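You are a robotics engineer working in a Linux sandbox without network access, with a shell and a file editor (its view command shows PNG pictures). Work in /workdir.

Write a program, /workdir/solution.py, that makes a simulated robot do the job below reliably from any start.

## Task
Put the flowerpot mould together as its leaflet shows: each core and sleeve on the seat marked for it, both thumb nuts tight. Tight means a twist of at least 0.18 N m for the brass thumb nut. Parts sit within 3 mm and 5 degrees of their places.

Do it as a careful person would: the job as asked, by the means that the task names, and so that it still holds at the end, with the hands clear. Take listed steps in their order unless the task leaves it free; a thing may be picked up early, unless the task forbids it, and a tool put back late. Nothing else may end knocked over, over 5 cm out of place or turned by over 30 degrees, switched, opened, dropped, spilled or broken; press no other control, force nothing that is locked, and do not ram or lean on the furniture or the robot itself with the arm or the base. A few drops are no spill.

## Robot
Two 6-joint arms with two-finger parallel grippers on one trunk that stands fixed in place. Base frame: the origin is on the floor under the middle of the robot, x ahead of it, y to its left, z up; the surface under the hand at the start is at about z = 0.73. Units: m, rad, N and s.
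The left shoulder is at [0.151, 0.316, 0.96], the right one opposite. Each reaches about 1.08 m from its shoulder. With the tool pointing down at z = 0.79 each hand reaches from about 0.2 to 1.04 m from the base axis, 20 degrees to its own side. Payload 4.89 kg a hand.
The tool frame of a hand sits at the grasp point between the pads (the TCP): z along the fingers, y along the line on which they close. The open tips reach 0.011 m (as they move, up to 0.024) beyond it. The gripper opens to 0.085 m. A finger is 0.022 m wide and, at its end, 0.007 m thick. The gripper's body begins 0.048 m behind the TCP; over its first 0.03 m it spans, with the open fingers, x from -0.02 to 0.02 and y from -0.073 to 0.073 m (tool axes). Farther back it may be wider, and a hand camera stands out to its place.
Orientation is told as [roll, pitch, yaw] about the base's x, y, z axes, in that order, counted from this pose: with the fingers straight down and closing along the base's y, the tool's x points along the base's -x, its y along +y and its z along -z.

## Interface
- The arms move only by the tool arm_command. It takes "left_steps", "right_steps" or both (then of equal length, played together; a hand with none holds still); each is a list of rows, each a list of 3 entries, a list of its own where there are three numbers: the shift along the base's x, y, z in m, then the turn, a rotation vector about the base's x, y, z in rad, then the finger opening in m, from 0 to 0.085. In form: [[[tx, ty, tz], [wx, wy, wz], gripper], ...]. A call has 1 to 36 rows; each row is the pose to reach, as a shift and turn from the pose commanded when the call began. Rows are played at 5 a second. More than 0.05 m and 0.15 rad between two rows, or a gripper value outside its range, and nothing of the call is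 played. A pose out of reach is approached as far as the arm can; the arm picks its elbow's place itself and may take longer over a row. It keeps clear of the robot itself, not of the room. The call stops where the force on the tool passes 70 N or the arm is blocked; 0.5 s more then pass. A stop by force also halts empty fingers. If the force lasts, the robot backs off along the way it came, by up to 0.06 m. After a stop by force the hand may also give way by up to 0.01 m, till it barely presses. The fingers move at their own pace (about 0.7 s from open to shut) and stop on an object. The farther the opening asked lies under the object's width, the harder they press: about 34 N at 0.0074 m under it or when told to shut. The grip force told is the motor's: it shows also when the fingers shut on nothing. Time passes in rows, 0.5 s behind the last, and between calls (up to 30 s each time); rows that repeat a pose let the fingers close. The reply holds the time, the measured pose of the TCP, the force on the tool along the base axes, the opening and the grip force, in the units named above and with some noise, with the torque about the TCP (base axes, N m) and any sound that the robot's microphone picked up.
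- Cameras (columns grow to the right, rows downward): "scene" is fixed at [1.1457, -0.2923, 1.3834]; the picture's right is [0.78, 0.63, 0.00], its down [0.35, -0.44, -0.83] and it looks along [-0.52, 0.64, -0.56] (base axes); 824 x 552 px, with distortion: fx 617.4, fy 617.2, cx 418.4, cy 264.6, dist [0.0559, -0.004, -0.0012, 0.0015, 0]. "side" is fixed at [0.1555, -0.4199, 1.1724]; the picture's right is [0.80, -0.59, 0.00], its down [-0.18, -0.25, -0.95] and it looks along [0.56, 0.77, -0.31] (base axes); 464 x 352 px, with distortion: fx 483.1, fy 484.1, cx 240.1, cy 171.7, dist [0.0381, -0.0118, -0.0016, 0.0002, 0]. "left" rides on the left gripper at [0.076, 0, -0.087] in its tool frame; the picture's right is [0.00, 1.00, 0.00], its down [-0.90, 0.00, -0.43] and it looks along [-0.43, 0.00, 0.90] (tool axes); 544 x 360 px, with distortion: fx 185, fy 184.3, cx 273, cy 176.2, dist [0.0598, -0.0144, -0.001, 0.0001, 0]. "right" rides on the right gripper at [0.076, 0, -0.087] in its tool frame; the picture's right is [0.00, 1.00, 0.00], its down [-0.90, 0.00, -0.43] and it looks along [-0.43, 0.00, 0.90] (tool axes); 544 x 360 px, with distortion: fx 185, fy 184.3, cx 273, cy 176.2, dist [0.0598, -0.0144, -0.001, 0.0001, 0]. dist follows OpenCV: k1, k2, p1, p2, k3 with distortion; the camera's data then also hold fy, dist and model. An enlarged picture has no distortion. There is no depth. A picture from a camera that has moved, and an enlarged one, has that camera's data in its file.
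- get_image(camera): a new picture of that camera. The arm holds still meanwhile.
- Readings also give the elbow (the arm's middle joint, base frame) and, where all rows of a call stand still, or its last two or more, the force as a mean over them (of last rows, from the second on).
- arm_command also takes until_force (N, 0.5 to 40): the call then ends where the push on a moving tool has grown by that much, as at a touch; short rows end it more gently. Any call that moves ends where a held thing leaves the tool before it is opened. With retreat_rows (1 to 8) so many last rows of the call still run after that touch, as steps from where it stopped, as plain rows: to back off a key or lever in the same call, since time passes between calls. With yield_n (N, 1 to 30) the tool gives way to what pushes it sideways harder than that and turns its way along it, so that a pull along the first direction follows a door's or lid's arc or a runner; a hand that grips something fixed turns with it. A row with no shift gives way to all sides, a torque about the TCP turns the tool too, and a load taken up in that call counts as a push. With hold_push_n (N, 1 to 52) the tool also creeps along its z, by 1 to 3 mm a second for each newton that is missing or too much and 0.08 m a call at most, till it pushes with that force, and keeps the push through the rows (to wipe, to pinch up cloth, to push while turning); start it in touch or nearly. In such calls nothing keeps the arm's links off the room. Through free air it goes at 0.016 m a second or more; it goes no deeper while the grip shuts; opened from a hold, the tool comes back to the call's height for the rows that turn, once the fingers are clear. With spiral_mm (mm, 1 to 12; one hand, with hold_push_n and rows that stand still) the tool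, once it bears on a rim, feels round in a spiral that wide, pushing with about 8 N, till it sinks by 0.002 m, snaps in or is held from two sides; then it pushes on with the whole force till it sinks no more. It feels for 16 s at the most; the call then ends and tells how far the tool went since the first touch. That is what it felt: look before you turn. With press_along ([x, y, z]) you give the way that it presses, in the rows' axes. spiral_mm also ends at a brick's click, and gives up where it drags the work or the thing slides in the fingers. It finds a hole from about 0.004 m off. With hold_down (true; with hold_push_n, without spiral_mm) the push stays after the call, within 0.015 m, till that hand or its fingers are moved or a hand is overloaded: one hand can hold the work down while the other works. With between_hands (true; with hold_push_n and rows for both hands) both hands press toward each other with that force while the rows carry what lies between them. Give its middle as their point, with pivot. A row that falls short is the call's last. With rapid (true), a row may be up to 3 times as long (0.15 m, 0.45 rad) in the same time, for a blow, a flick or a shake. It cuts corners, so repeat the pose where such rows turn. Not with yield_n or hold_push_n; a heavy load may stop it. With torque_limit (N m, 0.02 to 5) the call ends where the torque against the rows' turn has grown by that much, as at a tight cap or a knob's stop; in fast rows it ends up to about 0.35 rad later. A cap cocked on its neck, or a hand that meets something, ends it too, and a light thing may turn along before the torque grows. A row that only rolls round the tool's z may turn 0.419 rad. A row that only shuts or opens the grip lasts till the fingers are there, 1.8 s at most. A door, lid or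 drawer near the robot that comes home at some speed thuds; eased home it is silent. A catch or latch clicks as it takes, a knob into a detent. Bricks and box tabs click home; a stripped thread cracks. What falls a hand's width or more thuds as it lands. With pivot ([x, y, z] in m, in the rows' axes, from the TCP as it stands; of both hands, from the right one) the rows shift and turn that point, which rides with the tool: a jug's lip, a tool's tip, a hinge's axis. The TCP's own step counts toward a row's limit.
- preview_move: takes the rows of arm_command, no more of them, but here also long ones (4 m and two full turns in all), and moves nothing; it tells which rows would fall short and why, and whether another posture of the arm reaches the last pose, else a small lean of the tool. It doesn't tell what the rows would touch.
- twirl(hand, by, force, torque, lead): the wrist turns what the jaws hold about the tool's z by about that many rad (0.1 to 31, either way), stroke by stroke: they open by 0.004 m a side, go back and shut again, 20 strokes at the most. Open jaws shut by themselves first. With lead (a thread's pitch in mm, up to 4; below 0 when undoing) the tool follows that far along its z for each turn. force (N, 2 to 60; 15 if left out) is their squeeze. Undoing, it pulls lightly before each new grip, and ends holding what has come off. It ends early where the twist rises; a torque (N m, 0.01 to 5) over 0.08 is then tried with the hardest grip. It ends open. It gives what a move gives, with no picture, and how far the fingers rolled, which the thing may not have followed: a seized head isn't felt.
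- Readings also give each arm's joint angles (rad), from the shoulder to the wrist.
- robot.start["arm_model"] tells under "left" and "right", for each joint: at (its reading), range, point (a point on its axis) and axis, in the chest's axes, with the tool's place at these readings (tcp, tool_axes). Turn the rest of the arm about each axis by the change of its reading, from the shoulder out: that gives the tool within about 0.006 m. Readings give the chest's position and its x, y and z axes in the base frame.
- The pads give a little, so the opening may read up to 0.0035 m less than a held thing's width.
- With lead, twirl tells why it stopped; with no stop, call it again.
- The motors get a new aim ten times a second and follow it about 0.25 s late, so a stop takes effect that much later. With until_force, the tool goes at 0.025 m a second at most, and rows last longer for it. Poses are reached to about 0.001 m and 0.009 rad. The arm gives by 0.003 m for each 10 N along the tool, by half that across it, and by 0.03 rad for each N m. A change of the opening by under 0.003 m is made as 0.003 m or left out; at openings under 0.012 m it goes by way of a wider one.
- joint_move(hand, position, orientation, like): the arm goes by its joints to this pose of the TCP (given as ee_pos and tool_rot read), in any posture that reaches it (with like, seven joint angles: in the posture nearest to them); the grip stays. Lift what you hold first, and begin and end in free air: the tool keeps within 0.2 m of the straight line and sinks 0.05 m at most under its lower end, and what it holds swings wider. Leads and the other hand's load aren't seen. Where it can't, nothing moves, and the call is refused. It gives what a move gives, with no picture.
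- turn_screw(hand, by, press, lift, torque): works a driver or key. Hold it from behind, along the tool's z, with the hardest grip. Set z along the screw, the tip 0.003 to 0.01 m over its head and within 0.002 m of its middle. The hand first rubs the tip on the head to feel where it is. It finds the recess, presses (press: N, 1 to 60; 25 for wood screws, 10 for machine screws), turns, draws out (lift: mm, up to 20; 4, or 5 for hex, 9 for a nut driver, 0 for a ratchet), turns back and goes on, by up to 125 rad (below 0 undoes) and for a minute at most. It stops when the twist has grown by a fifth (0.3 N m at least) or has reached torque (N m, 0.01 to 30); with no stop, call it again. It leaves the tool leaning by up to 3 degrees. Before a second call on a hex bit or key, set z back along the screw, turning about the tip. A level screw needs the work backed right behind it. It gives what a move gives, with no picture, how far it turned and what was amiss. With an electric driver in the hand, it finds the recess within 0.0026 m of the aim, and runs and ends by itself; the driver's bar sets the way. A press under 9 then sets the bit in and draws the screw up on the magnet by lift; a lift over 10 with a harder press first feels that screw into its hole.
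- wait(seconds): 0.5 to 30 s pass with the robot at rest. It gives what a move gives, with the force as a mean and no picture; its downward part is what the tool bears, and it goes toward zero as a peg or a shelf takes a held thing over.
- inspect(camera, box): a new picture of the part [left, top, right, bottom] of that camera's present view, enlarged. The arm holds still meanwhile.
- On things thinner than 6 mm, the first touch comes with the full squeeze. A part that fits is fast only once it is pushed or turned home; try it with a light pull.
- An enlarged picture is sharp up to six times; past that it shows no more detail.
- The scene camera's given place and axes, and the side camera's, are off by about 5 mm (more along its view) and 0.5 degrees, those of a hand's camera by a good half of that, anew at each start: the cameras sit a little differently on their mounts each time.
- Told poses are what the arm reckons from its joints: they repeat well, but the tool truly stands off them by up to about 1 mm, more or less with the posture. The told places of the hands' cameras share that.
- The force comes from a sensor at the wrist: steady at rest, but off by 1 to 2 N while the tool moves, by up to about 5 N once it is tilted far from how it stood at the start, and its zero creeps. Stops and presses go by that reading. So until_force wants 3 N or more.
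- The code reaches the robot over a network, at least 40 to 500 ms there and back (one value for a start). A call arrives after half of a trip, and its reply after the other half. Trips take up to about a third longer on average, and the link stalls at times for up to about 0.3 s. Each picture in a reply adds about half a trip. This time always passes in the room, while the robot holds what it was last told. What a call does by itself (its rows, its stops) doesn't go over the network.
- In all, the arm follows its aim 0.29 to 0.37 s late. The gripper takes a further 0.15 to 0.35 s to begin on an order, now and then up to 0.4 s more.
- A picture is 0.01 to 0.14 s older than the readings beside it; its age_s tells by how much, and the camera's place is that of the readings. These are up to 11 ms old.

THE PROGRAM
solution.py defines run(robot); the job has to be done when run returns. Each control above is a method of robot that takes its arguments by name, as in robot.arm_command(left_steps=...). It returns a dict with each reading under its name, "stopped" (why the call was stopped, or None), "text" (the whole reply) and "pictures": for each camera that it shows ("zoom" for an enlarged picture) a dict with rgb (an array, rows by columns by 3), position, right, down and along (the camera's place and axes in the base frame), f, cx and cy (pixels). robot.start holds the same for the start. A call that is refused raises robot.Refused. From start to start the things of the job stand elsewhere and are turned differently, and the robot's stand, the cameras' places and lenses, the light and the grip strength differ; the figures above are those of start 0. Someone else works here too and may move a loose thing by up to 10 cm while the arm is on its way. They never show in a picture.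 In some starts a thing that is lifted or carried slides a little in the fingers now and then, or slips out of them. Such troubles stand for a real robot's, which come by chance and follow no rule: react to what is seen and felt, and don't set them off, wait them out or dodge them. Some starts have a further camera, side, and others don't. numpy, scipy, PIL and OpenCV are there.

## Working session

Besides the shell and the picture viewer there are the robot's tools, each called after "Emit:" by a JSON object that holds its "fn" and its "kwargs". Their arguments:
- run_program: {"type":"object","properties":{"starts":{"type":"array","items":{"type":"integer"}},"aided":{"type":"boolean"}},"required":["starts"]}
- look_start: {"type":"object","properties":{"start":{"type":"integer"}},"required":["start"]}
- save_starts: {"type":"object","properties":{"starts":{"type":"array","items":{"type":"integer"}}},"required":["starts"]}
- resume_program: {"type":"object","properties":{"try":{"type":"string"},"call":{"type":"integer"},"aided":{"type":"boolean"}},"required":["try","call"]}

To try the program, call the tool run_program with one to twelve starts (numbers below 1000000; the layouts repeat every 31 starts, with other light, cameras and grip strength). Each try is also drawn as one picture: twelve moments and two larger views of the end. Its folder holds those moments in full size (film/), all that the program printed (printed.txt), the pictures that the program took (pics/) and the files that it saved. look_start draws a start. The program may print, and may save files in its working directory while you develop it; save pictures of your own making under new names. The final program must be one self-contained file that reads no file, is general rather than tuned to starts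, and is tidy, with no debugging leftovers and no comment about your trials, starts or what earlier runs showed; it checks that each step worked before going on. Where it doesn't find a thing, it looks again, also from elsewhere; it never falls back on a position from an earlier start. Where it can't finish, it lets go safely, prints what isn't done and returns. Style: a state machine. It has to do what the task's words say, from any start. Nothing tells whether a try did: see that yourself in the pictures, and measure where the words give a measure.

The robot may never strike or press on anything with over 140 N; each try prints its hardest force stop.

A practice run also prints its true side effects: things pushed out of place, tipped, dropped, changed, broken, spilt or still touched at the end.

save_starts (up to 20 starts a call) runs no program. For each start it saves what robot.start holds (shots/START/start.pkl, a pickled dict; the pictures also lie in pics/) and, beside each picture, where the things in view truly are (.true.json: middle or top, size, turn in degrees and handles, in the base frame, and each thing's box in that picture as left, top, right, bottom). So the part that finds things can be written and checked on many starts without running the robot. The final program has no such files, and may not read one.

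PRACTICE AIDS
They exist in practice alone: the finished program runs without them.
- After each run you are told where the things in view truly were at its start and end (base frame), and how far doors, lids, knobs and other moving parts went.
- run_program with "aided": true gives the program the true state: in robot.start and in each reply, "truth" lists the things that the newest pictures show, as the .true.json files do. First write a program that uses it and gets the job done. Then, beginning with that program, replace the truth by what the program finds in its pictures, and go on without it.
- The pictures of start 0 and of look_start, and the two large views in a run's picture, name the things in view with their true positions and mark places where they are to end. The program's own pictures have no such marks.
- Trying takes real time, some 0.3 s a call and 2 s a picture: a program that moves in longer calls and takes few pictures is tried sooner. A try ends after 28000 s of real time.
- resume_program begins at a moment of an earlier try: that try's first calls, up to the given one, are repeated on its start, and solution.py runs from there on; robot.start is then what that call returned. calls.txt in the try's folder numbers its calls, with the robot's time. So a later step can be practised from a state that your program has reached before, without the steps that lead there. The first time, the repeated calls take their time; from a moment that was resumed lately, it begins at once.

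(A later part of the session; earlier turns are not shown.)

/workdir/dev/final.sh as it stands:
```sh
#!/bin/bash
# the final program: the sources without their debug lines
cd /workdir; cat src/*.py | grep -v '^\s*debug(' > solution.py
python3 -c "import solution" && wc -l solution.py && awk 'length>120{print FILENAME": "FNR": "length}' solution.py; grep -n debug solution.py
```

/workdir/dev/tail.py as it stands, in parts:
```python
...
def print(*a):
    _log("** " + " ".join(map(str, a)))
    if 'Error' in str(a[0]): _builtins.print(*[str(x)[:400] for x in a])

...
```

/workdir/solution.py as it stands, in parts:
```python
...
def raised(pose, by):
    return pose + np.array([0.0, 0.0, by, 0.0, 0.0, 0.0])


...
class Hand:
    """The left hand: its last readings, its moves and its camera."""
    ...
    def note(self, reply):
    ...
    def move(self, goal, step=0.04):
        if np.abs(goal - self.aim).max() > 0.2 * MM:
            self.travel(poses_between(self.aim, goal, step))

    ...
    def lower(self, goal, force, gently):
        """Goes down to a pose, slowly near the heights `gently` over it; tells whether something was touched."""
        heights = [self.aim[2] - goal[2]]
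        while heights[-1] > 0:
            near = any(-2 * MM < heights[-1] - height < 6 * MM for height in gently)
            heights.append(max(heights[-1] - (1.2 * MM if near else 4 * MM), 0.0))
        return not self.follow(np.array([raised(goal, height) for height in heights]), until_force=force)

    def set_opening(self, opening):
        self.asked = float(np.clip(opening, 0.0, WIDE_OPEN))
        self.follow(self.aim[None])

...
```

Emit:
{"fn": "run_program", "kwargs": {"starts": [5024,5056,5120,5152,5216,5248,5313,5345,5377,5409,5410,5443], "aided": false}}

```text
start 5024: the program ran to its end; ended at 926 s after 404 calls; force stops 0; side effects: none; picture: runs/038_start5024/film.png
truly, at the start (base frame, m): small brass core middle [0.533, 0.6, 0.748], turned -90.0 degrees; yellow mould sleeve middle [0.714, 0.499, 0.747], turned 139.0 degrees; white pouring cup middle [0.478, 0.305, 0.745], turned -90.0 degrees; medium brass core middle [0.588, 0.6, 0.749], turned -90.0 degrees; red mould sleeve middle [0.566, 0.425, 0.747], turned 173.0 degrees; white pouring cup middle [0.533, 0.305, 0.745], turned -90.0 degrees; large brass core middle [0.478, 0.6, 0.751], turned -90.0 degrees; blue mould sleeve middle [0.71, 0.352, 0.747], turned 88.0 degrees; white pouring cup middle [0.588, 0.305, 0.745], turned -90.0 degrees; black clamp bar middle [0.643, 0.454, 0.735], turned -98.0 degrees; steel spacer middle [0.737, 0.577, 0.747], turned 112.0 degrees; steel spacer middle [0.652, 0.304, 0.747], turned 92.0 degrees; brass thumb nut middle [0.394, 0.45, 0.737], turned -14.0 degrees; brass thumb nut middle [0.632, 0.632, 0.737], turned -18.0 degrees; glazed wall pane middle [0.561, 0.135, 0.789], turned -90.0 degrees; glazed wall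 pane middle [0.525, 0.135, 0.789], turned -90.0 degrees
truly, at the end (base frame, m): small brass core middle [0.498, 0.498, 0.749], turned -90.0 degrees; yellow mould sleeve middle [0.498, 0.498, 0.761], turned 138.0 degrees; white pouring cup middle [0.498, 0.499, 0.791], turned -90.0 degrees; medium brass core middle [0.498, 0.455, 0.75], turned -123.0 degrees; red mould sleeve middle [0.498, 0.455, 0.761], turned 120.0 degrees; white pouring cup middle [0.498, 0.455, 0.791], turned -90.0 degrees; large brass core middle [0.498, 0.412, 0.752], turned -127.0 degrees; blue mould sleeve middle [0.498, 0.412, 0.761], turned 89.0 degrees; white pouring cup middle [0.498, 0.412, 0.791], turned -90.0 degrees; black clamp bar middle [0.498, 0.455, 0.783], turned -90.0 degrees; steel spacer middle [0.498, 0.533, 0.761], turned 112.0 degrees; steel spacer middle [0.498, 0.377, 0.761], turned 91.0 degrees; brass thumb nut middle [0.498, 0.533, 0.795], turned 23.0 degrees; brass thumb nut middle [0.498, 0.377, 0.795], turned 20.0 degrees; mould leaflet middle [0.884, 0.445, 0.863], turned -90.0 degrees; grooved white post middle [0.667, 0.174, 0.801], turned -90.0 degrees

start 5056: the program ran to its end; ended at 1039 s after 442 calls; force stops 0; side effects: none; picture: runs/038_start5056/film.png
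truly, at the start (base frame, m): small brass core middle [0.633, 0.5, 0.748], turned -90.0 degrees; yellow mould sleeve middle [0.688, 0.356, 0.747], turned 153.0 degrees; white pouring cup middle [0.578, 0.205, 0.745], turned -90.0 degrees; medium brass core middle [0.688, 0.5, 0.749], turned -90.0 degrees; red mould sleeve middle [0.768, 0.494, 0.747], turned -7.0 degrees; white pouring cup middle [0.633, 0.205, 0.745], turned -90.0 degrees; large brass core middle [0.578, 0.5, 0.751], turned -90.0 degrees; blue mould sleeve middle [0.76, 0.168, 0.747], turned -47.0 degrees; white pouring cup middle [0.688, 0.205, 0.745], turned -90.0 degrees; black clamp bar middle [0.445, 0.289, 0.735], turned 28.0 degrees; steel spacer middle [0.7, 0.421, 0.747], turned -75.0 degrees; steel spacer middle [0.637, 0.422, 0.747], turned -170.0 degrees; brass thumb nut middle [0.606, 0.58, 0.737], turned -52.0 degrees; brass thumb nut middle [0.778, 0.576, 0.737], turned -144.0 degrees; green door panel middle [0.585, 0.035, 0.789], turned -90.0 degrees; glazed wall pane middle [0.625, 0.035, 0.789], turned -90.0 degrees
truly, at the end (base frame, m): small brass core middle [0.598, 0.398, 0.749], turned -79.0 degrees; yellow mould sleeve middle [0.598, 0.398, 0.761], turned 152.0 degrees; white pouring cup middle [0.598, 0.397, 0.791], turned -89.0 degrees; medium brass core middle [0.598, 0.355, 0.75], turned -98.0 degrees; red mould sleeve middle [0.598, 0.355, 0.761], turned -7.0 degrees; white pouring cup middle [0.597, 0.354, 0.791], turned -90.0 degrees; large brass core middle [0.598, 0.312, 0.752], turned -57.0 degrees; blue mould sleeve middle [0.598, 0.312, 0.761], turned 7.0 degrees; white pouring cup middle [0.597, 0.311, 0.791], turned -90.0 degrees; black clamp bar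 middle [0.598, 0.354, 0.783], turned 90.0 degrees; steel spacer middle [0.598, 0.277, 0.761], turned -69.0 degrees; steel spacer middle [0.598, 0.433, 0.761], turned -79.0 degrees; brass thumb nut middle [0.598, 0.277, 0.795], turned -9.0 degrees; brass thumb nut middle [0.598, 0.433, 0.795], turned -99.0 degrees; mould leaflet middle [0.965, 0.35, 0.863], turned -88.0 degrees; grooved white post middle [0.767, 0.074, 0.801], turned -90.0 degrees

start 5120: the program ran to its end; ended at 1002 s after 424 calls; force stops 0; side effects: none; picture: runs/038_start5120/film.png
truly, at the start (base frame, m): small brass core middle [0.633, 0.5, 0.748], turned -90.0 degrees; yellow mould sleeve middle [0.576, 0.575, 0.747], turned -59.0 degrees; white pouring cup middle [0.578, 0.205, 0.745], turned -90.0 degrees; medium brass core middle [0.688, 0.5, 0.749], turned -90.0 degrees; red mould sleeve middle [0.527, 0.371, 0.747], turned 8.0 degrees; white pouring cup middle [0.633, 0.205, 0.745], turned -90.0 degrees; large brass core middle [0.578, 0.5, 0.751], turned -90.0 degrees; blue mould sleeve middle [0.681, 0.267, 0.747], turned 150.0 degrees; white pouring cup middle [0.688, 0.205, 0.745], turned -90.0 degrees; black clamp bar middle [0.74, 0.389, 0.735], turned -132.0 degrees; steel spacer middle [0.577, 0.152, 0.747], turned 8.0 degrees; steel spacer middle [0.644, 0.156, 0.747], turned -23.0 degrees; brass thumb nut middle [0.78, 0.538, 0.737], turned 85.0 degrees; brass thumb nut middle [0.69, 0.591, 0.737], turned -47.0 degrees; green door panel middle [0.585, 0.035, 0.789], turned -90.0 degrees; glazed wall pane middle [0.625, 0.035, 0.789], turned -90.0 degrees
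truly, at the end (base frame, m): small brass core middle [0.598, 0.398, 0.749], turned -90.0 degrees; yellow mould sleeve middle [0.598, 0.398, 0.761], turned -58.0 degrees; white pouring cup middle [0.598, 0.312, 0.791], turned -90.0 degrees; medium brass core middle [0.598, 0.355, 0.75], turned -100.0 degrees; red mould sleeve middle [0.598, 0.355, 0.761], turned -53.0 degrees; white pouring cup middle [0.597, 0.399, 0.791], turned -90.0 degrees; large brass core middle [0.598, 0.312, 0.752], turned -53.0 degrees; blue mould sleeve middle [0.598, 0.312, 0.761], turned 150.0 degrees; white pouring cup middle [0.598, 0.355, 0.791], turned -90.0 degrees; black clamp bar middle [0.598, 0.355, 0.783], turned -90.0 degrees; steel spacer middle [0.598, 0.433, 0.761], turned 9.0 degrees; steel spacer middle [0.598, 0.277, 0.761], turned -23.0 degrees; brass thumb nut middle [0.598, 0.277, 0.795], turned 126.0 degrees; brass thumb nut middle [0.598, 0.433, 0.795], turned -4.0 degrees; green door panel middle [0.585, 0.035, 0.789], turned -90.0 degrees; glazed wall pane middle [0.625, 0.035, 0.789], turned -90.0 degrees

start 5152: the program ran to its end; ended at 1242 s after 415 calls; force stops 0; side effects: none; picture: runs/038_start5152/film.png
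truly, at the start (base frame, m): small brass core middle [0.533, 0.45, 0.748], turned -90.0 degrees; yellow mould sleeve middle [0.598, 0.118, 0.747], turned 177.0 degrees; white pouring cup middle [0.478, 0.155, 0.745], turned -90.0 degrees; medium brass core middle [0.588, 0.45, 0.749], turned -90.0 degrees; red mould sleeve middle [0.646, 0.483, 0.747], turned -69.0 degrees; white pouring cup middle [0.533, 0.155, 0.745], turned -90.0 degrees; large brass core middle [0.478, 0.45, 0.751], turned -90.0 degrees; blue mould sleeve middle [0.598, 0.241, 0.747], turned -12.0 degrees; white pouring cup middle [0.588, 0.155, 0.745], turned -90.0 degrees; black clamp bar middle [0.677, 0.179, 0.735], turned 75.0 degrees; steel spacer middle [0.541, 0.085, 0.747], turned 14.0 degrees; steel spacer middle [0.415, 0.166, 0.747], turned 93.0 degrees; brass thumb nut middle [0.348, 0.285, 0.737], turned -79.0 degrees; brass thumb nut middle [0.454, 0.5, 0.737], turned -136.0 degrees; glazed wall pane middle [0.561, -0.015, 0.789], turned -90.0 degrees; glazed wall pane middle [0.525, -0.015, 0.789], turned -90.0 degrees
truly, at the end (base frame, m): small brass core middle [0.498, 0.348, 0.749], turned -90.0 degrees; yellow mould sleeve middle [0.498, 0.348, 0.761], turned 162.0 degrees; white pouring cup middle [0.498, 0.348, 0.791], turned -90.0 degrees; medium brass core middle [0.498, 0.305, 0.75], turned -98.0 degrees; red mould sleeve middle [0.497, 0.305, 0.761], turned -54.0 degrees; white pouring cup middle [0.497, 0.262, 0.791], turned -90.0 degrees; large brass core middle [0.498, 0.262, 0.752], turned -60.0 degrees; blue mould sleeve middle [0.498, 0.263, 0.761], turned -12.0 degrees; white pouring cup middle [0.497, 0.305, 0.791], turned -90.0 degrees; black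 clamp bar middle [0.497, 0.305, 0.783], turned 90.0 degrees; steel spacer middle [0.498, 0.227, 0.761], turned 23.0 degrees; steel spacer middle [0.498, 0.383, 0.761], turned 93.0 degrees; brass thumb nut middle [0.498, 0.383, 0.795], turned -33.0 degrees; brass thumb nut middle [0.498, 0.227, 0.795], turned -81.0 degrees; mould leaflet middle [0.858, 0.314, 0.863], turned -89.0 degrees; grooved white post middle [0.667, 0.024, 0.801], turned -90.0 degrees

start 5216: the program ran to its end; ended at 981 s after 403 calls; force stops 0; side effects: none; picture: runs/038_start5216/film.png
truly, at the start (base frame, m): small brass core middle [0.683, 0.5, 0.748], turned -90.0 degrees; yellow mould sleeve middle [0.543, 0.11, 0.747], turned -41.0 degrees; white pouring cup middle [0.628, 0.205, 0.745], turned -90.0 degrees; medium brass core middle [0.738, 0.5, 0.749], turned -90.0 degrees; red mould sleeve middle [0.864, 0.43, 0.747], turned -74.0 degrees; white pouring cup middle [0.683, 0.205, 0.745], turned -90.0 degrees; large brass core middle [0.628, 0.5, 0.751], turned -90.0 degrees; blue mould sleeve middle [0.864, 0.144, 0.747], turned 105.0 degrees; white pouring cup middle [0.738, 0.205, 0.745], turned -90.0 degrees; black clamp bar middle [0.827, 0.293, 0.735], turned -101.0 degrees; steel spacer middle [0.6, 0.157, 0.747], turned -102.0 degrees; steel spacer middle [0.594, 0.217, 0.747], turned -142.0 degrees; brass thumb nut middle [0.569, 0.307, 0.737], turned -112.0 degrees; brass thumb nut middle [0.829, 0.53, 0.737], turned 159.0 degrees; green door panel middle [0.635, 0.035, 0.789], turned -90.0 degrees; glazed wall pane middle [0.675, 0.035, 0.789], turned -90.0 degrees
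truly, at the end (base frame, m): small brass core middle [0.648, 0.398, 0.749], turned -90.0 degrees; yellow mould sleeve middle [0.648, 0.398, 0.761], turned -41.0 degrees; white pouring cup middle [0.648, 0.312, 0.791], turned -89.0 degrees; medium brass core middle [0.648, 0.355, 0.75], turned -90.0 degrees; red mould sleeve middle [0.648, 0.355, 0.761], turned -74.0 degrees; white pouring cup middle [0.648, 0.355, 0.791], turned -90.0 degrees; large brass core middle [0.648, 0.312, 0.752], turned -60.0 degrees; blue mould sleeve middle [0.648, 0.312, 0.761], turned 150.0 degrees; white pouring cup middle [0.648, 0.398, 0.791], turned -90.0 degrees; black clamp bar middle [0.648, 0.355, 0.783], turned -90.0 degrees; steel spacer middle [0.648, 0.277, 0.761], turned -112.0 degrees; steel spacer middle [0.648, 0.433, 0.761], turned 137.0 degrees; brass thumb nut middle [0.648, 0.433, 0.795], turned -119.0 degrees; brass thumb nut middle [0.648, 0.277, 0.795], turned -158.0 degrees; green door panel middle [0.635, 0.035, 0.789], turned -90.0 degrees; glazed wall pane middle [0.675, 0.035, 0.789], turned -90.0 degrees

start 5248: the program ran to its end; ended at 909 s after 424 calls; force stops 0; side effects: none; picture: runs/038_start5248/film.png
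truly, at the start (base frame, m): small brass core middle [0.583, 0.5, 0.748], turned -90.0 degrees; yellow mould sleeve middle [0.407, 0.268, 0.747], turned 76.0 degrees; white pouring cup middle [0.528, 0.205, 0.745], turned -90.0 degrees; medium brass core middle [0.638, 0.5, 0.749], turned -90.0 degrees; red mould sleeve middle [0.771, 0.251, 0.747], turned -41.0 degrees; white pouring cup middle [0.583, 0.205, 0.745], turned -90.0 degrees; large brass core middle [0.528, 0.5, 0.751], turned -90.0 degrees; blue mould sleeve middle [0.432, 0.405, 0.747], turned -64.0 degrees; white pouring cup middle [0.638, 0.205, 0.745], turned -90.0 degrees; black clamp bar middle [0.735, 0.418, 0.735], turned -110.0 degrees; steel spacer middle [0.621, 0.327, 0.747], turned -61.0 degrees; steel spacer middle [0.73, 0.198, 0.747], turned 11.0 degrees; brass thumb nut middle [0.622, 0.276, 0.737], turned -155.0 degrees; brass thumb nut middle [0.601, 0.565, 0.737], turned -51.0 degrees; green door panel middle [0.535, 0.035, 0.789], turned -90.0 degrees; glazed wall pane middle [0.575, 0.035, 0.789], turned -90.0 degrees
truly, at the end (base frame, m): small brass core middle [0.548, 0.398, 0.749], turned -90.0 degrees; yellow mould sleeve middle [0.548, 0.398, 0.761], turned 76.0 degrees; white pouring cup middle [0.548, 0.398, 0.791], turned -90.0 degrees; medium brass core middle [0.548, 0.355, 0.75], turned -104.0 degrees; red mould sleeve middle [0.547, 0.355, 0.761], turned -41.0 degrees; white pouring cup middle [0.548, 0.355, 0.791], turned -90.0 degrees; large brass core middle [0.548, 0.312, 0.752], turned -121.0 degrees; blue mould sleeve middle [0.548, 0.313, 0.761], turned -64.0 degrees; white pouring cup middle [0.548, 0.312, 0.791], turned -90.0 degrees; black clamp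 bar middle [0.548, 0.355, 0.783], turned -90.0 degrees; steel spacer middle [0.548, 0.277, 0.761], turned -47.0 degrees; steel spacer middle [0.548, 0.433, 0.761], turned 11.0 degrees; brass thumb nut middle [0.548, 0.277, 0.795], turned -62.0 degrees; brass thumb nut middle [0.548, 0.433, 0.795], turned -4.0 degrees; green door panel middle [0.535, 0.035, 0.789], turned -90.0 degrees; glazed wall pane middle [0.575, 0.035, 0.789], turned -90.0 degrees
GRASP: the thumb nut is not where it was

start 5313: the program ran to its end; ended at 1068 s after 392 calls; force stops 0; side effects: none; picture: runs/038_start5313/film.png
truly, at the start (base frame, m): small brass core middle [0.683, 0.5, 0.748], turned -90.0 degrees; yellow mould sleeve middle [0.492, 0.281, 0.747], turned -28.0 degrees; white pouring cup middle [0.628, 0.205, 0.745], turned -90.0 degrees; medium brass core middle [0.738, 0.5, 0.749], turned -90.0 degrees; red mould sleeve middle [0.621, 0.563, 0.747], turned -85.0 degrees; white pouring cup middle [0.683, 0.205, 0.745], turned -90.0 degrees; large brass core middle [0.628, 0.5, 0.751], turned -90.0 degrees; blue mould sleeve middle [0.679, 0.134, 0.747], turned 169.0 degrees; white pouring cup middle [0.738, 0.205, 0.745], turned -90.0 degrees; black clamp bar middle [0.83, 0.399, 0.735], turned -86.0 degrees; steel spacer middle [0.541, 0.265, 0.747], turned 55.0 degrees; steel spacer middle [0.837, 0.27, 0.747], turned 102.0 degrees; brass thumb nut middle [0.813, 0.139, 0.737], turned 153.0 degrees; brass thumb nut middle [0.752, 0.354, 0.737], turned 67.0 degrees; green door panel middle [0.635, 0.035, 0.789], turned -90.0 degrees; glazed wall pane middle [0.675, 0.035, 0.789], turned -90.0 degrees
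truly, at the end (base frame, m): small brass core middle [0.648, 0.398, 0.749], turned -90.0 degrees; yellow mould sleeve middle [0.648, 0.398, 0.761], turned -27.0 degrees; white pouring cup middle [0.648, 0.398, 0.791], turned -90.0 degrees; medium brass core middle [0.648, 0.355, 0.75], turned -90.0 degrees; red mould sleeve middle [0.648, 0.355, 0.761], turned -86.0 degrees; white pouring cup middle [0.648, 0.355, 0.791], turned -90.0 degrees; large brass core middle [0.648, 0.312, 0.752], turned -59.0 degrees; blue mould sleeve middle [0.648, 0.313, 0.761], turned 169.0 degrees; white pouring cup middle [0.647, 0.312, 0.791], turned -90.0 degrees; black clamp bar middle [0.647, 0.355, 0.783], turned -90.0 degrees; steel spacer middle [0.648, 0.277, 0.761], turned 55.0 degrees; steel spacer middle [0.648, 0.433, 0.761], turned 102.0 degrees; brass thumb nut middle [0.648, 0.433, 0.795], turned 148.0 degrees; brass thumb nut middle [0.648, 0.277, 0.795], turned 110.0 degrees; green door panel middle [0.635, 0.035, 0.789], turned -90.0 degrees; glazed wall pane middle [0.675, 0.035, 0.789], turned -90.0 degrees
GRASP: the yellow sleeve is not where it was

start 5345: the program ran to its end; ended at 922 s after 398 calls; force stops 0; side effects: none; picture: runs/038_start5345/film.png
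truly, at the start (base frame, m): small brass core middle [0.533, 0.45, 0.748], turned -90.0 degrees; yellow mould sleeve middle [0.539, 0.513, 0.747], turned -121.0 degrees; white pouring cup middle [0.478, 0.155, 0.745], turned -90.0 degrees; medium brass core middle [0.588, 0.45, 0.749], turned -90.0 degrees; red mould sleeve middle [0.676, 0.492, 0.747], turned 144.0 degrees; white pouring cup middle [0.533, 0.155, 0.745], turned -90.0 degrees; large brass core middle [0.478, 0.45, 0.751], turned -90.0 degrees; blue mould sleeve middle [0.377, 0.293, 0.747], turned -105.0 degrees; white pouring cup middle [0.588, 0.155, 0.745], turned -90.0 degrees; black clamp bar middle [0.654, 0.314, 0.735], turned -152.0 degrees; steel spacer middle [0.591, 0.213, 0.747], turned 62.0 degrees; steel spacer middle [0.705, 0.167, 0.747], turned -23.0 degrees; brass thumb nut middle [0.398, 0.193, 0.737], turned 122.0 degrees; brass thumb nut middle [0.341, 0.423, 0.737], turned 66.0 degrees; green door panel middle [0.485, -0.015, 0.789], turned -90.0 degrees; glazed wall pane middle [0.525, -0.015, 0.789], turned -90.0 degrees
truly, at the end (base frame, m): small brass core middle [0.498, 0.348, 0.749], turned -90.0 degrees; yellow mould sleeve middle [0.498, 0.348, 0.761], turned -121.0 degrees; white pouring cup middle [0.499, 0.348, 0.791], turned -89.0 degrees; medium brass core middle [0.498, 0.305, 0.75], turned -120.0 degrees; red mould sleeve middle [0.498, 0.305, 0.761], turned 144.0 degrees; white pouring cup middle [0.498, 0.262, 0.791], turned -90.0 degrees; large brass core middle [0.498, 0.262, 0.752], turned -59.0 degrees; blue mould sleeve middle [0.497, 0.262, 0.761], turned -105.0 degrees; white pouring cup middle [0.499, 0.305, 0.791], turned -89.0 degrees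; black clamp bar middle [0.499, 0.305, 0.783], turned -90.0 degrees; steel spacer middle [0.498, 0.227, 0.761], turned 68.0 degrees; steel spacer middle [0.498, 0.383, 0.761], turned -22.0 degrees; brass thumb nut middle [0.498, 0.383, 0.795], turned 165.0 degrees; brass thumb nut middle [0.498, 0.227, 0.795], turned 140.0 degrees; grooved white post middle [0.667, 0.024, 0.801], turned -90.0 degrees; mould leaflet middle [0.879, 0.298, 0.863], turned -91.0 degrees

start 5377: the program ran to its end; ended at 1288 s after 524 calls; force stops 0; side effects: none; picture: runs/038_start5377/film.png
truly, at the start (base frame, m): small brass core middle [0.533, 0.6, 0.748], turned -90.0 degrees; yellow mould sleeve middle [0.532, 0.669, 0.747], turned 13.0 degrees; white pouring cup middle [0.478, 0.305, 0.745], turned -90.0 degrees; medium brass core middle [0.588, 0.6, 0.749], turned -90.0 degrees; red mould sleeve middle [0.639, 0.46, 0.747], turned 166.0 degrees; white pouring cup middle [0.533, 0.305, 0.745], turned -90.0 degrees; large brass core middle [0.478, 0.6, 0.751], turned -90.0 degrees; blue mould sleeve middle [0.558, 0.238, 0.747], turned 112.0 degrees; white pouring cup middle [0.588, 0.305, 0.745], turned -90.0 degrees; black clamp bar middle [0.693, 0.302, 0.735], turned 113.0 degrees; steel spacer middle [0.339, 0.346, 0.747], turned 137.0 degrees; steel spacer middle [0.544, 0.434, 0.747], turned 115.0 degrees; brass thumb nut middle [0.674, 0.657, 0.737], turned 55.0 degrees; brass thumb nut middle [0.728, 0.457, 0.737], turned -87.0 degrees; glazed wall pane middle [0.561, 0.135, 0.789], turned -90.0 degrees; glazed wall pane middle [0.525, 0.135, 0.789], turned -90.0 degrees
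truly, at the end (base frame, m): small brass core middle [0.498, 0.498, 0.749], turned -101.0 degrees; yellow mould sleeve middle [0.498, 0.499, 0.761], turned 15.0 degrees; white pouring cup middle [0.498, 0.498, 0.791], turned -90.0 degrees; medium brass core middle [0.498, 0.455, 0.75], turned 109.0 degrees; red mould sleeve middle [0.498, 0.455, 0.761], turned 166.0 degrees; white pouring cup middle [0.497, 0.455, 0.791], turned -90.0 degrees; large brass core middle [0.498, 0.412, 0.752], turned -50.0 degrees; blue mould sleeve middle [0.498, 0.412, 0.761], turned 127.0 degrees; white pouring cup middle [0.497, 0.411, 0.791], turned -89.0 degrees; black clamp bar middle [0.498, 0.455, 0.783], turned 90.0 degrees; steel spacer middle [0.498, 0.533, 0.761], turned 137.0 degrees; steel spacer middle [0.498, 0.377, 0.761], turned 22.0 degrees; brass thumb nut middle [0.498, 0.533, 0.795], turned 91.0 degrees; brass thumb nut middle [0.498, 0.377, 0.795], turned -49.0 degrees; green door panel middle [0.485, 0.135, 0.789], turned -90.0 degrees; glazed wall pane middle [0.525, 0.135, 0.789], turned -90.0 degrees
CARRY: stopped in row 15 (left hand): the held thing left the tool; the commanded pose is now the measured one
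CARRY: stopped in row 6 (left hand): the held thing left the tool; the commanded pose is now the measured one
GRASP: stopped in row 4 (left hand): the held thing left the tool; the commanded pose is now the measured one

start 5409: the program ran to its end; ended at 876 s after 382 calls; force stops 0; side effects: none; picture: runs/038_start5409/film.png
truly, at the start (base frame, m): small brass core middle [0.683, 0.45, 0.748], turned -90.0 degrees; yellow mould sleeve middle [0.596, 0.102, 0.747], turned 87.0 degrees; white pouring cup middle [0.628, 0.155, 0.745], turned -90.0 degrees; medium brass core middle [0.738, 0.45, 0.749], turned -90.0 degrees; red mould sleeve middle [0.508, 0.341, 0.747], turned 64.0 degrees; white pouring cup middle [0.683, 0.155, 0.745], turned -90.0 degrees; large brass core middle [0.628, 0.45, 0.751], turned -90.0 degrees; blue mould sleeve middle [0.83, 0.478, 0.747], turned 51.0 degrees; white pouring cup middle [0.738, 0.155, 0.745], turned -90.0 degrees; black clamp bar middle [0.817, 0.267, 0.735], turned -81.0 degrees; steel spacer middle [0.738, 0.373, 0.747], turned 122.0 degrees; steel spacer middle [0.651, 0.119, 0.747], turned 129.0 degrees; brass thumb nut middle [0.498, 0.428, 0.737], turned -64.0 degrees; brass thumb nut middle [0.742, 0.325, 0.737], turned -65.0 degrees; green door panel middle [0.635, -0.015, 0.789], turned -90.0 degrees; glazed wall pane middle [0.675, -0.015, 0.789], turned -90.0 degrees
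truly, at the end (base frame, m): small brass core middle [0.648, 0.348, 0.749], turned -90.0 degrees; yellow mould sleeve middle [0.648, 0.348, 0.761], turned 102.0 degrees; white pouring cup middle [0.648, 0.262, 0.791], turned -90.0 degrees; medium brass core middle [0.648, 0.305, 0.75], turned -98.0 degrees; red mould sleeve middle [0.648, 0.305, 0.761], turned 64.0 degrees; white pouring cup middle [0.648, 0.305, 0.791], turned -90.0 degrees; large brass core middle [0.648, 0.262, 0.752], turned -60.0 degrees; blue mould sleeve middle [0.648, 0.262, 0.761], turned 52.0 degrees; white pouring cup middle [0.648, 0.348, 0.791], turned -90.0 degrees; black clamp bar middle [0.648, 0.305, 0.783], turned -90.0 degrees; steel spacer middle [0.648, 0.227, 0.761], turned 121.0 degrees; steel spacer middle [0.648, 0.383, 0.761], turned 124.0 degrees; brass thumb nut middle [0.648, 0.227, 0.795], turned -16.0 degrees; brass thumb nut middle [0.648, 0.383, 0.795], turned -26.0 degrees; green door panel middle [0.635, -0.015, 0.789], turned -90.0 degrees; glazed wall pane middle [0.675, -0.015, 0.789], turned -90.0 degrees

start 5410: the program ran to its end; ended at 954 s after 388 calls; force stops 0; side effects: none; picture: runs/038_start5410/film.png
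truly, at the start (base frame, m): small brass core middle [0.533, 0.5, 0.748], turned -90.0 degrees; yellow mould sleeve middle [0.628, 0.416, 0.747], turned 126.0 degrees; white pouring cup middle [0.478, 0.205, 0.745], turned -90.0 degrees; medium brass core middle [0.588, 0.5, 0.749], turned -90.0 degrees; red mould sleeve middle [0.672, 0.537, 0.747], turned -9.0 degrees; white pouring cup middle [0.533, 0.205, 0.745], turned -90.0 degrees; large brass core middle [0.478, 0.5, 0.751], turned -90.0 degrees; blue mould sleeve middle [0.689, 0.329, 0.747], turned -110.0 degrees; white pouring cup middle [0.588, 0.205, 0.745], turned -90.0 degrees; black clamp bar middle [0.362, 0.281, 0.735], turned -128.0 degrees; steel spacer middle [0.658, 0.276, 0.747], turned 74.0 degrees; steel spacer middle [0.562, 0.337, 0.747], turned 42.0 degrees; brass thumb nut middle [0.594, 0.287, 0.737], turned 143.0 degrees; brass thumb nut middle [0.393, 0.45, 0.737], turned 30.0 degrees; green door panel middle [0.485, 0.035, 0.789], turned -90.0 degrees; glazed wall pane middle [0.525, 0.035, 0.789], turned -90.0 degrees
truly, at the end (base frame, m): small brass core middle [0.498, 0.398, 0.749], turned -90.0 degrees; yellow mould sleeve middle [0.498, 0.398, 0.761], turned 126.0 degrees; white pouring cup middle [0.497, 0.398, 0.791], turned -90.0 degrees; medium brass core middle [0.498, 0.355, 0.75], turned -59.0 degrees; red mould sleeve middle [0.498, 0.355, 0.761], turned -10.0 degrees; white pouring cup middle [0.497, 0.355, 0.791], turned -81.0 degrees; large brass core middle [0.498, 0.312, 0.752], turned -53.0 degrees; blue mould sleeve middle [0.498, 0.312, 0.761], turned -110.0 degrees; white pouring cup middle [0.498, 0.312, 0.791], turned -90.0 degrees; black clamp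 bar middle [0.497, 0.355, 0.783], turned -90.0 degrees; steel spacer middle [0.498, 0.277, 0.761], turned 67.0 degrees; steel spacer middle [0.498, 0.433, 0.761], turned -22.0 degrees; brass thumb nut middle [0.498, 0.433, 0.795], turned -173.0 degrees; brass thumb nut middle [0.498, 0.277, 0.795], turned 70.0 degrees; green door panel middle [0.485, 0.035, 0.789], turned -90.0 degrees; glazed wall pane middle [0.525, 0.035, 0.789], turned -90.0 degrees

start 5443: the program ran to its end; ended at 977 s after 403 calls; force stops 0; side effects: none; picture: runs/038_start5443/film.png
truly, at the start (base frame, m): small brass core middle [0.533, 0.55, 0.748], turned -90.0 degrees; yellow mould sleeve middle [0.412, 0.579, 0.747], turned -23.0 degrees; white pouring cup middle [0.478, 0.255, 0.745], turned -90.0 degrees; medium brass core middle [0.588, 0.55, 0.749], turned -90.0 degrees; red mould sleeve middle [0.67, 0.472, 0.747], turned 7.0 degrees; white pouring cup middle [0.533, 0.255, 0.745], turned -90.0 degrees; large brass core middle [0.478, 0.55, 0.751], turned -90.0 degrees; blue mould sleeve middle [0.586, 0.339, 0.747], turned -144.0 degrees; white pouring cup middle [0.588, 0.255, 0.745], turned -90.0 degrees; black clamp bar middle [0.356, 0.305, 0.735], turned 103.0 degrees; steel spacer middle [0.674, 0.627, 0.747], turned -125.0 degrees; steel spacer middle [0.657, 0.335, 0.747], turned 147.0 degrees; brass thumb nut middle [0.618, 0.41, 0.737], turned 73.0 degrees; brass thumb nut middle [0.554, 0.615, 0.737], turned 124.0 degrees; glazed wall pane middle [0.561, 0.085, 0.789], turned -90.0 degrees; glazed wall pane middle [0.525, 0.085, 0.789], turned -90.0 degrees
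truly, at the end (base frame, m): small brass core middle [0.498, 0.448, 0.749], turned -82.0 degrees; yellow mould sleeve middle [0.498, 0.448, 0.761], turned -22.0 degrees; white pouring cup middle [0.498, 0.448, 0.791], turned -90.0 degrees; medium brass core middle [0.498, 0.405, 0.75], turned -59.0 degrees; red mould sleeve middle [0.498, 0.405, 0.761], turned 8.0 degrees; white pouring cup middle [0.498, 0.405, 0.791], turned -90.0 degrees; large brass core middle [0.498, 0.362, 0.752], turned -60.0 degrees; blue mould sleeve middle [0.498, 0.362, 0.761], turned -144.0 degrees; white pouring cup middle [0.499, 0.361, 0.791], turned -90.0 degrees; black clamp bar middle [0.498, 0.405, 0.783], turned 90.0 degrees; steel spacer middle [0.498, 0.483, 0.761], turned -124.0 degrees; steel spacer middle [0.498, 0.327, 0.761], turned 148.0 degrees; brass thumb nut middle [0.498, 0.327, 0.795], turned 114.0 degrees; brass thumb nut middle [0.498, 0.483, 0.795], turned -46.0 degrees; green door panel middle [0.485, 0.085, 0.789], turned -90.0 degrees; glazed wall pane middle [0.525, 0.085, 0.789], turned -90.0 degrees
```

```bash
cd /workdir && md5sum solution.py && for d in runs/038_*; do echo "== $d"; cat $d/printed.txt | cut -c1-200; grep -n -i "twirl" $d/calls.txt | cut -c1-260; done; ls runs/038_start5377; head -5 runs/038_start5377/calls.txt
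```

```text
78390bcd245df491b5e0ef7c79fb7c7f  solution.py
== runs/038_start5024
275:275 472.2 s twirl
281:281 542.0 s twirl
286:286 584.4 s twirl
325:325 707.8 s twirl
327:327 774.4 s twirl
333:333 818.1 s twirl
== runs/038_start5056
302:302 564.9 s twirl
308:308 635.4 s twirl
311:311 674.4 s twirl
352:352 805.2 s twirl
358:358 876.0 s twirl
360:360 913.3 s twirl
== runs/038_start5120
283:283 533.6 s twirl
286:286 598.4 s twirl
292:292 640.5 s twirl
331:331 767.8 s twirl
337:337 835.5 s twirl
343:343 877.9 s twirl
== runs/038_start5152
270:270 569.6 s twirl
276:276 642.1 s twirl
282:282 713.8 s twirl
286:286 779.6 s twirl
289:289 840.0 s twirl
330:330 983.7 s twirl
332:332 1050.7 s twirl
338:338 1095.5 s twirl
== runs/038_start5216
276:276 522.7 s twirl
282:282 592.5 s twirl
288:288 634.0 s twirl
326:326 760.7 s twirl
332:332 829.5 s twirl
334:334 866.1 s twirl
== runs/038_start5248
GRASP: the thumb nut is not where it was
310:310 506.1 s twirl
316:316 574.0 s twirl
322:322 626.5 s twirl
341:341 716.9 s twirl
344:344 782.9 s twirl
350:350 812.0 s twirl
== runs/038_start5313
GRASP: the yellow sleeve is not where it was
269:269 576.7 s twirl
275:275 648.8 s twirl
281:281 717.8 s twirl
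305:305 826.3 s twirl
309:309 895.7 s twirl
311:311 922.3 s twirl
== runs/038_start5345
275:275 483.4 s twirl
277:277 548.0 s twirl
283:283 589.4 s twirl
305:305 684.3 s twirl
311:311 752.7 s twirl
317:317 793.9 s twirl
== runs/038_start5377
CARRY: stopped in row 15 (left hand): the held thing left the tool; the commanded pose is now the measured one
CARRY: stopped in row 6 (left hand): the held thing left the tool; the commanded pose is now the measured one
GRASP: stopped in row 4 (left hand): the held thing left the tool; the commanded pose is now the measured one
409:409 853.8 s twirl
413:413 923.1 s twirl
419:419 966.8 s twirl
442:442 1072.2 s twirl
448:448 1144.0 s twirl
451:451 1171.6 s twirl
== runs/038_start5409
252:252 436.1 s twirl
258:258 505.2 s twirl
260:260 543.0 s twirl
303:303 670.0 s twirl
305:305 735.9 s twirl
307:307 773.6 s twirl
== runs/038_start5410
274:274 526.8 s twirl
280:280 595.8 s twirl
286:286 638.7 s twirl
307:307 737.9 s twirl
309:309 802.9 s twirl
314:314 831.8 s twirl
== runs/038_start5443
283:283 548.2 s twirl
288:288 618.1 s twirl
294:294 661.9 s twirl
315:315 760.9 s twirl
321:321 832.6 s twirl
327:327 863.4 s twirl
calls.txt
film
film.png
pics
printed.txt
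solution.py
1 2.8 s arm_command
2 4.5 s arm_command
3 7.0 s arm_command
4 7.2 s inspect
5 10.4 s arm_command
```

View /workdir/runs/038_start5377/film.png

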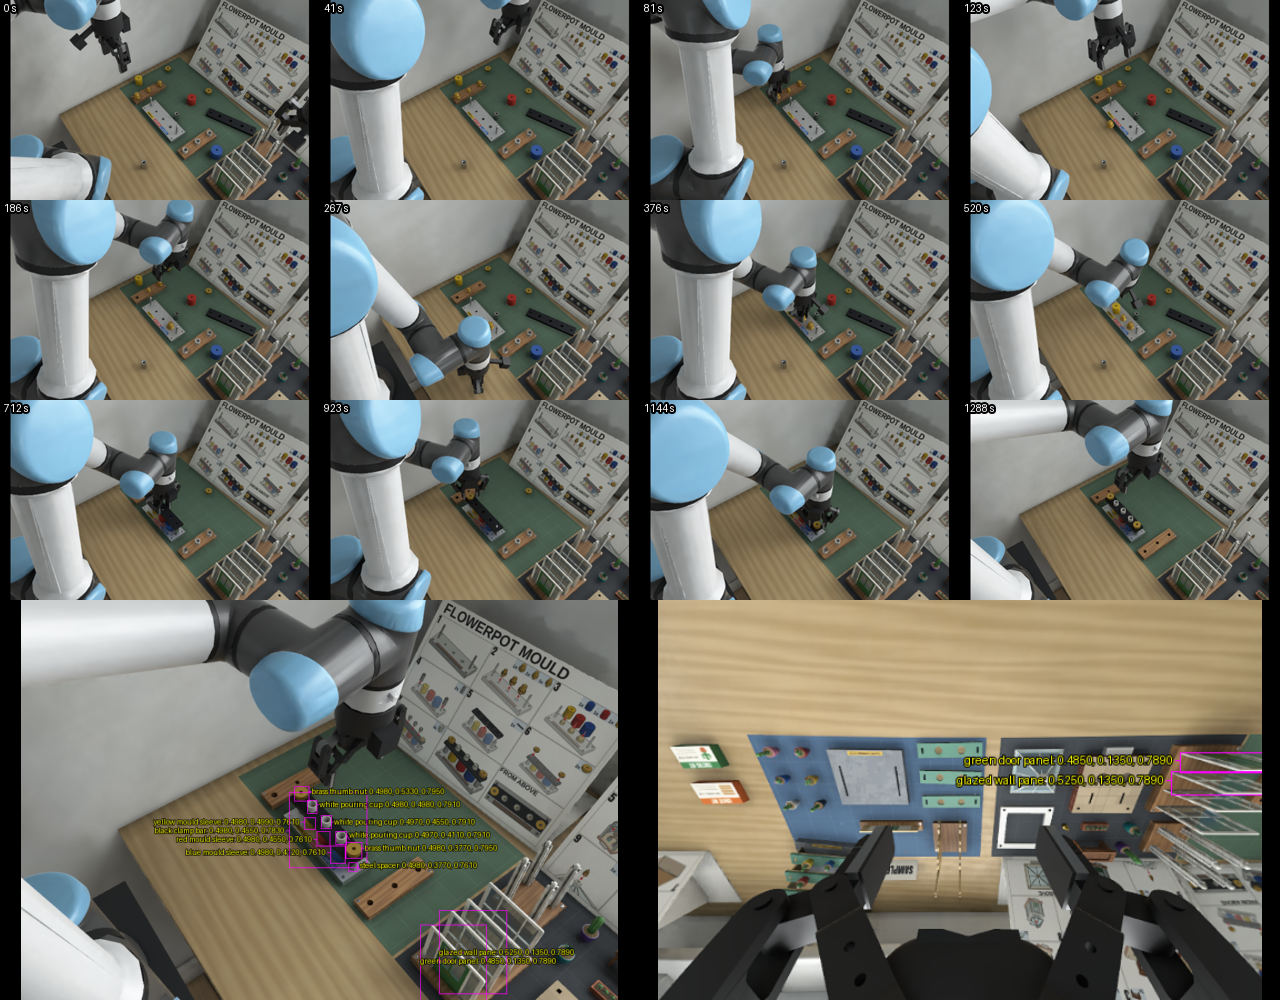

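```bash
cd /workdir && cat dev/x_torque.py; cat dev/build.sh; sed -n 262,345p runs/038_start5152/calls.txt | tr '\n' ';'; tail -3 runs/038_start5152/calls.txt
```

```text
def run(robot):
    r = robot.get_image(camera='left'); robot.start = {**robot.start, **r}
    hand = Hand(robot)
    def things():
        t = robot.get_image(camera='left')['truth']
        return t['things'] if isinstance(t, dict) else t
    hand.move(np.array([0.66, 0.305, 0.92, 0, 0, np.pi / 2]))
    for y in (0.383, 0.227):
        goal = np.array([0.698, y, 0.819, 0, 0, np.pi / 2]); hand.asked = 0.042
        hand.move(raised(goal, 0.06)); touched = hand.lower(goal, 5.0, [0.0]); _builtins.print(touched, hand.pose * 1000)
        if touched: return
        out = []
        for torque in (0.1, 0.15, 0.18, 0.21, 0.26, 0.32, 0.4):
            r = robot.twirl(hand='left', by=1.5, force=20, torque=torque, lead=1.0); hand.note(r)
            nut = min((t for t in things() if 'nut' in t['name']), key=lambda t: abs(t['centre'][1] - y))
            out.append((torque, 'torque' in (r['stopped'] or ''), nut['yaw']))
            hand.asked = 0.042; hand.move(goal)
        _builtins.print(out)
        hand.set_opening(0.042); hand.move(raised(goal, 0.06))
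#!/bin/bash
# [INJECT=p] [EXTRA=file] build.sh [run-dir call STATE]
cd /workdir; cat src/*.py dev/tail.py $EXTRA > solution.py
[ -n "$INJECT" ] && echo "_INJECT = $INJECT" >> solution.py
if [ -n "$1" ]; then python3 - "$@" <<'PY'
import sys,pickle,base64
S=pickle.load(open(f'runs/{sys.argv[1]}/states.pkl','rb')); k=(int(sys.argv[2]),sys.argv[3])
open('solution.py','a').write(f"\n_RESUME = ({k[0]}, {k[1]!r}, {base64.b64encode(S[k])!r})\n")
PY
fi
python3 -c "import solution" && wc -l solution.py
262 494.5 s arm_command;263 494.9 s inspect;264 496.6 s arm_command;265 498.1 s arm_command;266 499.6 s arm_command;267 501.0 s arm_command;268 502.5 s arm_command;269 504.7 s arm_command;270 569.6 s twirl;271 571.1 s arm_command;272 572.5 s arm_command;273 574.0 s arm_command;274 575.5 s arm_command;275 577.0 s arm_command;276 642.1 s twirl;277 643.6 s arm_command;278 645.0 s arm_command;279 646.5 s arm_command;280 648.0 s arm_command;281 649.5 s arm_command;282 713.8 s twirl;283 715.3 s arm_command;284 716.7 s arm_command;285 718.2 s arm_command;286 779.6 s twirl;287 781.1 s arm_command;288 782.5 s arm_command;289 840.0 s twirl;290 841.5 s arm_command;291 843.4 s arm_command;292 843.8 s inspect;293 848.3 s arm_command;294 848.7 s inspect;295 852.3 s arm_command;296 852.8 s inspect;297 858.1 s arm_command;298 858.5 s inspect;299 860.2 s arm_command;300 861.7 s arm_command;301 863.2 s arm_command;302 864.6 s arm_command;303 867.2 s arm_command;304 868.9 s arm_command;305 872.4 s arm_command;306 876.0 s arm_command;307 877.9 s arm_command;308 879.8 s arm_command;309 882.4 s arm_command;310 882.8 s inspect;311 885.7 s arm_command;312 886.1 s inspect;313 887.8 s arm_command;314 892.9 s arm_command;315 893.2 s inspect;316 895.0 s arm_command;317 896.5 s arm_command;318 897.9 s arm_command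;319 899.4 s arm_command;320 902.1 s arm_command;321 903.8 s arm_command;322 908.0 s arm_command;323 908.4 s inspect;324 910.1 s arm_command;325 911.5 s arm_command;326 913.0 s arm_command;327 914.5 s arm_command;328 916.0 s arm_command;329 918.2 s arm_command;330 983.7 s twirl;331 985.1 s arm_command;332 1050.7 s twirl;333 1052.2 s arm_command;334 1053.7 s arm_command;335 1055.2 s arm_command;336 1056.6 s arm_command;337 1058.1 s arm_command;338 1095.5 s twirl;339 1096.9 s arm_command;340 1099.0 s arm_command;341 1099.4 s inspect;342 1101.5 s arm_command;343 1101.9 s inspect;344 1106.1 s arm_command;345 1106.5 s inspect;413 1239.2 s inspect
414 1239.9 s inspect
415 1241.8 s arm_command
```

```bash
cd /workdir && cat > dev/x_torque2.py <<'E'


def run(robot):
    r = robot.get_image(camera='left'); robot.start = {**robot.start, **r}
    hand = Hand(robot)
    def things():
        t = robot.get_image(camera='left')['truth']
        return t['things'] if isinstance(t, dict) else t
    hand.move(np.array([0.498, 0.305, 0.93, 0, 0, np.pi / 2]))
    for y in (0.383, 0.227):
        goal = np.array([0.498, y, 0.819, 0, 0, np.pi / 2]); hand.asked = 0.042
        hand.move(raised(goal, 0.06)); touched = hand.lower(goal, 5.0, [0.0]); print(touched, hand.pose * 1000)
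        if touched: return
        nut = min((t for t in things() if 'nut' in t['name']), key=lambda t: abs(t['centre'][1] - y))
        print('before', y, nut['centre'], nut['yaw'])
        for torque in (0.1, 0.15, 0.18, 0.21, 0.26, 0.32, 0.4):
            r = robot.twirl(hand='left', by=1.5, force=20, torque=torque, lead=1.0); hand.note(r)
            nut = min((t for t in things() if 'nut' in t['name']), key=lambda t: abs(t['centre'][1] - y))
            print(torque, nut['yaw'], r['stopped'])
            hand.asked = 0.042; hand.move(goal)
        hand.set_opening(0.042); hand.move(raised(goal, 0.06))
E
cat dev/final_v2.py dev/x_torque2.py > solution.py; python3 -c "import solution"
```

```text
(no output)
```

Emit:
{"fn": "resume_program", "kwargs": {"try": "038_start5152", "call": 415, "aided": true}}

```text
start 5152: the program ran to its end; ended at 1498 s after 54 calls; force stops 0; side effects: none; picture: runs/039_start5152/film.png
truly, at the start (base frame, m): small brass core middle [0.533, 0.45, 0.748], turned -90.0 degrees; yellow mould sleeve middle [0.598, 0.118, 0.747], turned 177.0 degrees; white pouring cup middle [0.478, 0.155, 0.745], turned -90.0 degrees; medium brass core middle [0.588, 0.45, 0.749], turned -90.0 degrees; red mould sleeve middle [0.646, 0.483, 0.747], turned -69.0 degrees; white pouring cup middle [0.533, 0.155, 0.745], turned -90.0 degrees; large brass core middle [0.478, 0.45, 0.751], turned -90.0 degrees; blue mould sleeve middle [0.598, 0.241, 0.747], turned -12.0 degrees; white pouring cup middle [0.588, 0.155, 0.745], turned -90.0 degrees; black clamp bar middle [0.677, 0.179, 0.735], turned 75.0 degrees; steel spacer middle [0.541, 0.085, 0.747], turned 14.0 degrees; steel spacer middle [0.415, 0.166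, 0.747], turned 93.0 degrees; brass thumb nut middle [0.348, 0.285, 0.737], turned -79.0 degrees; brass thumb nut middle [0.454, 0.5, 0.737], turned -136.0 degrees; glazed wall pane middle [0.561, -0.015, 0.789], turned -90.0 degrees; glazed wall pane middle [0.525, -0.015, 0.789], turned -90.0 degrees
truly, at the end (base frame, m): small brass core middle [0.498, 0.348, 0.749], turned -90.0 degrees; yellow mould sleeve middle [0.498, 0.348, 0.761], turned 162.0 degrees; white pouring cup middle [0.497, 0.347, 0.791], turned -157.0 degrees; medium brass core middle [0.498, 0.305, 0.75], turned -98.0 degrees; red mould sleeve middle [0.497, 0.305, 0.761], turned -54.0 degrees; white pouring cup middle [0.497, 0.262, 0.791], turned -123.0 degrees; large brass core middle [0.498, 0.262, 0.752], turned -60.0 degrees; blue mould sleeve middle [0.498, 0.263, 0.761], turned -12.0 degrees; white pouring cup middle [0.497, 0.305, 0.791], turned -90.0 degrees; black clamp bar middle [0.497, 0.305, 0.783], turned 90.0 degrees; steel spacer middle [0.498, 0.227, 0.761], turned 23.0 degrees; steel spacer middle [0.498, 0.383, 0.761], turned 93.0 degrees; brass thumb nut middle [0.498, 0.383, 0.795], turned -34.0 degrees; brass thumb nut middle [0.498, 0.227, 0.795], turned -83.0 degrees; green door panel middle [0.485, -0.015, 0.789], turned -90.0 degrees; glazed wall pane middle [0.525, -0.015, 0.789], turned -90.0 degrees
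False [ 498.8  383.4  819.3   -2.     3.  1567. ]
before 0.383 [0.498, 0.383, 0.795] -33.0
0.1 -33.0 the twist at the wrist rose to the torque asked for
0.15 -33.0 the twist at the wrist rose to the torque asked for
0.18 -33.0 the twist at the wrist rose to the torque asked for
0.21 -33.0 the twist at the wrist rose to the torque asked for
0.26 -33.0 None
0.32 -34.0 None
0.4 -34.0 None
False [ 498.2  226.2  818.7    0.     2.  1567. ]
before 0.227 [0.498, 0.227, 0.795] -81.0
0.1 -82.0 the twist at the wrist rose to the torque asked for
0.15 -82.0 the twist at the wrist rose to the torque asked for
0.18 -82.0 the twist at the wrist rose to the torque asked for
0.21 -82.0 the twist at the wrist rose to the torque asked for
0.26 -82.0 None
0.32 -82.0 None
0.4 -83.0 None
```

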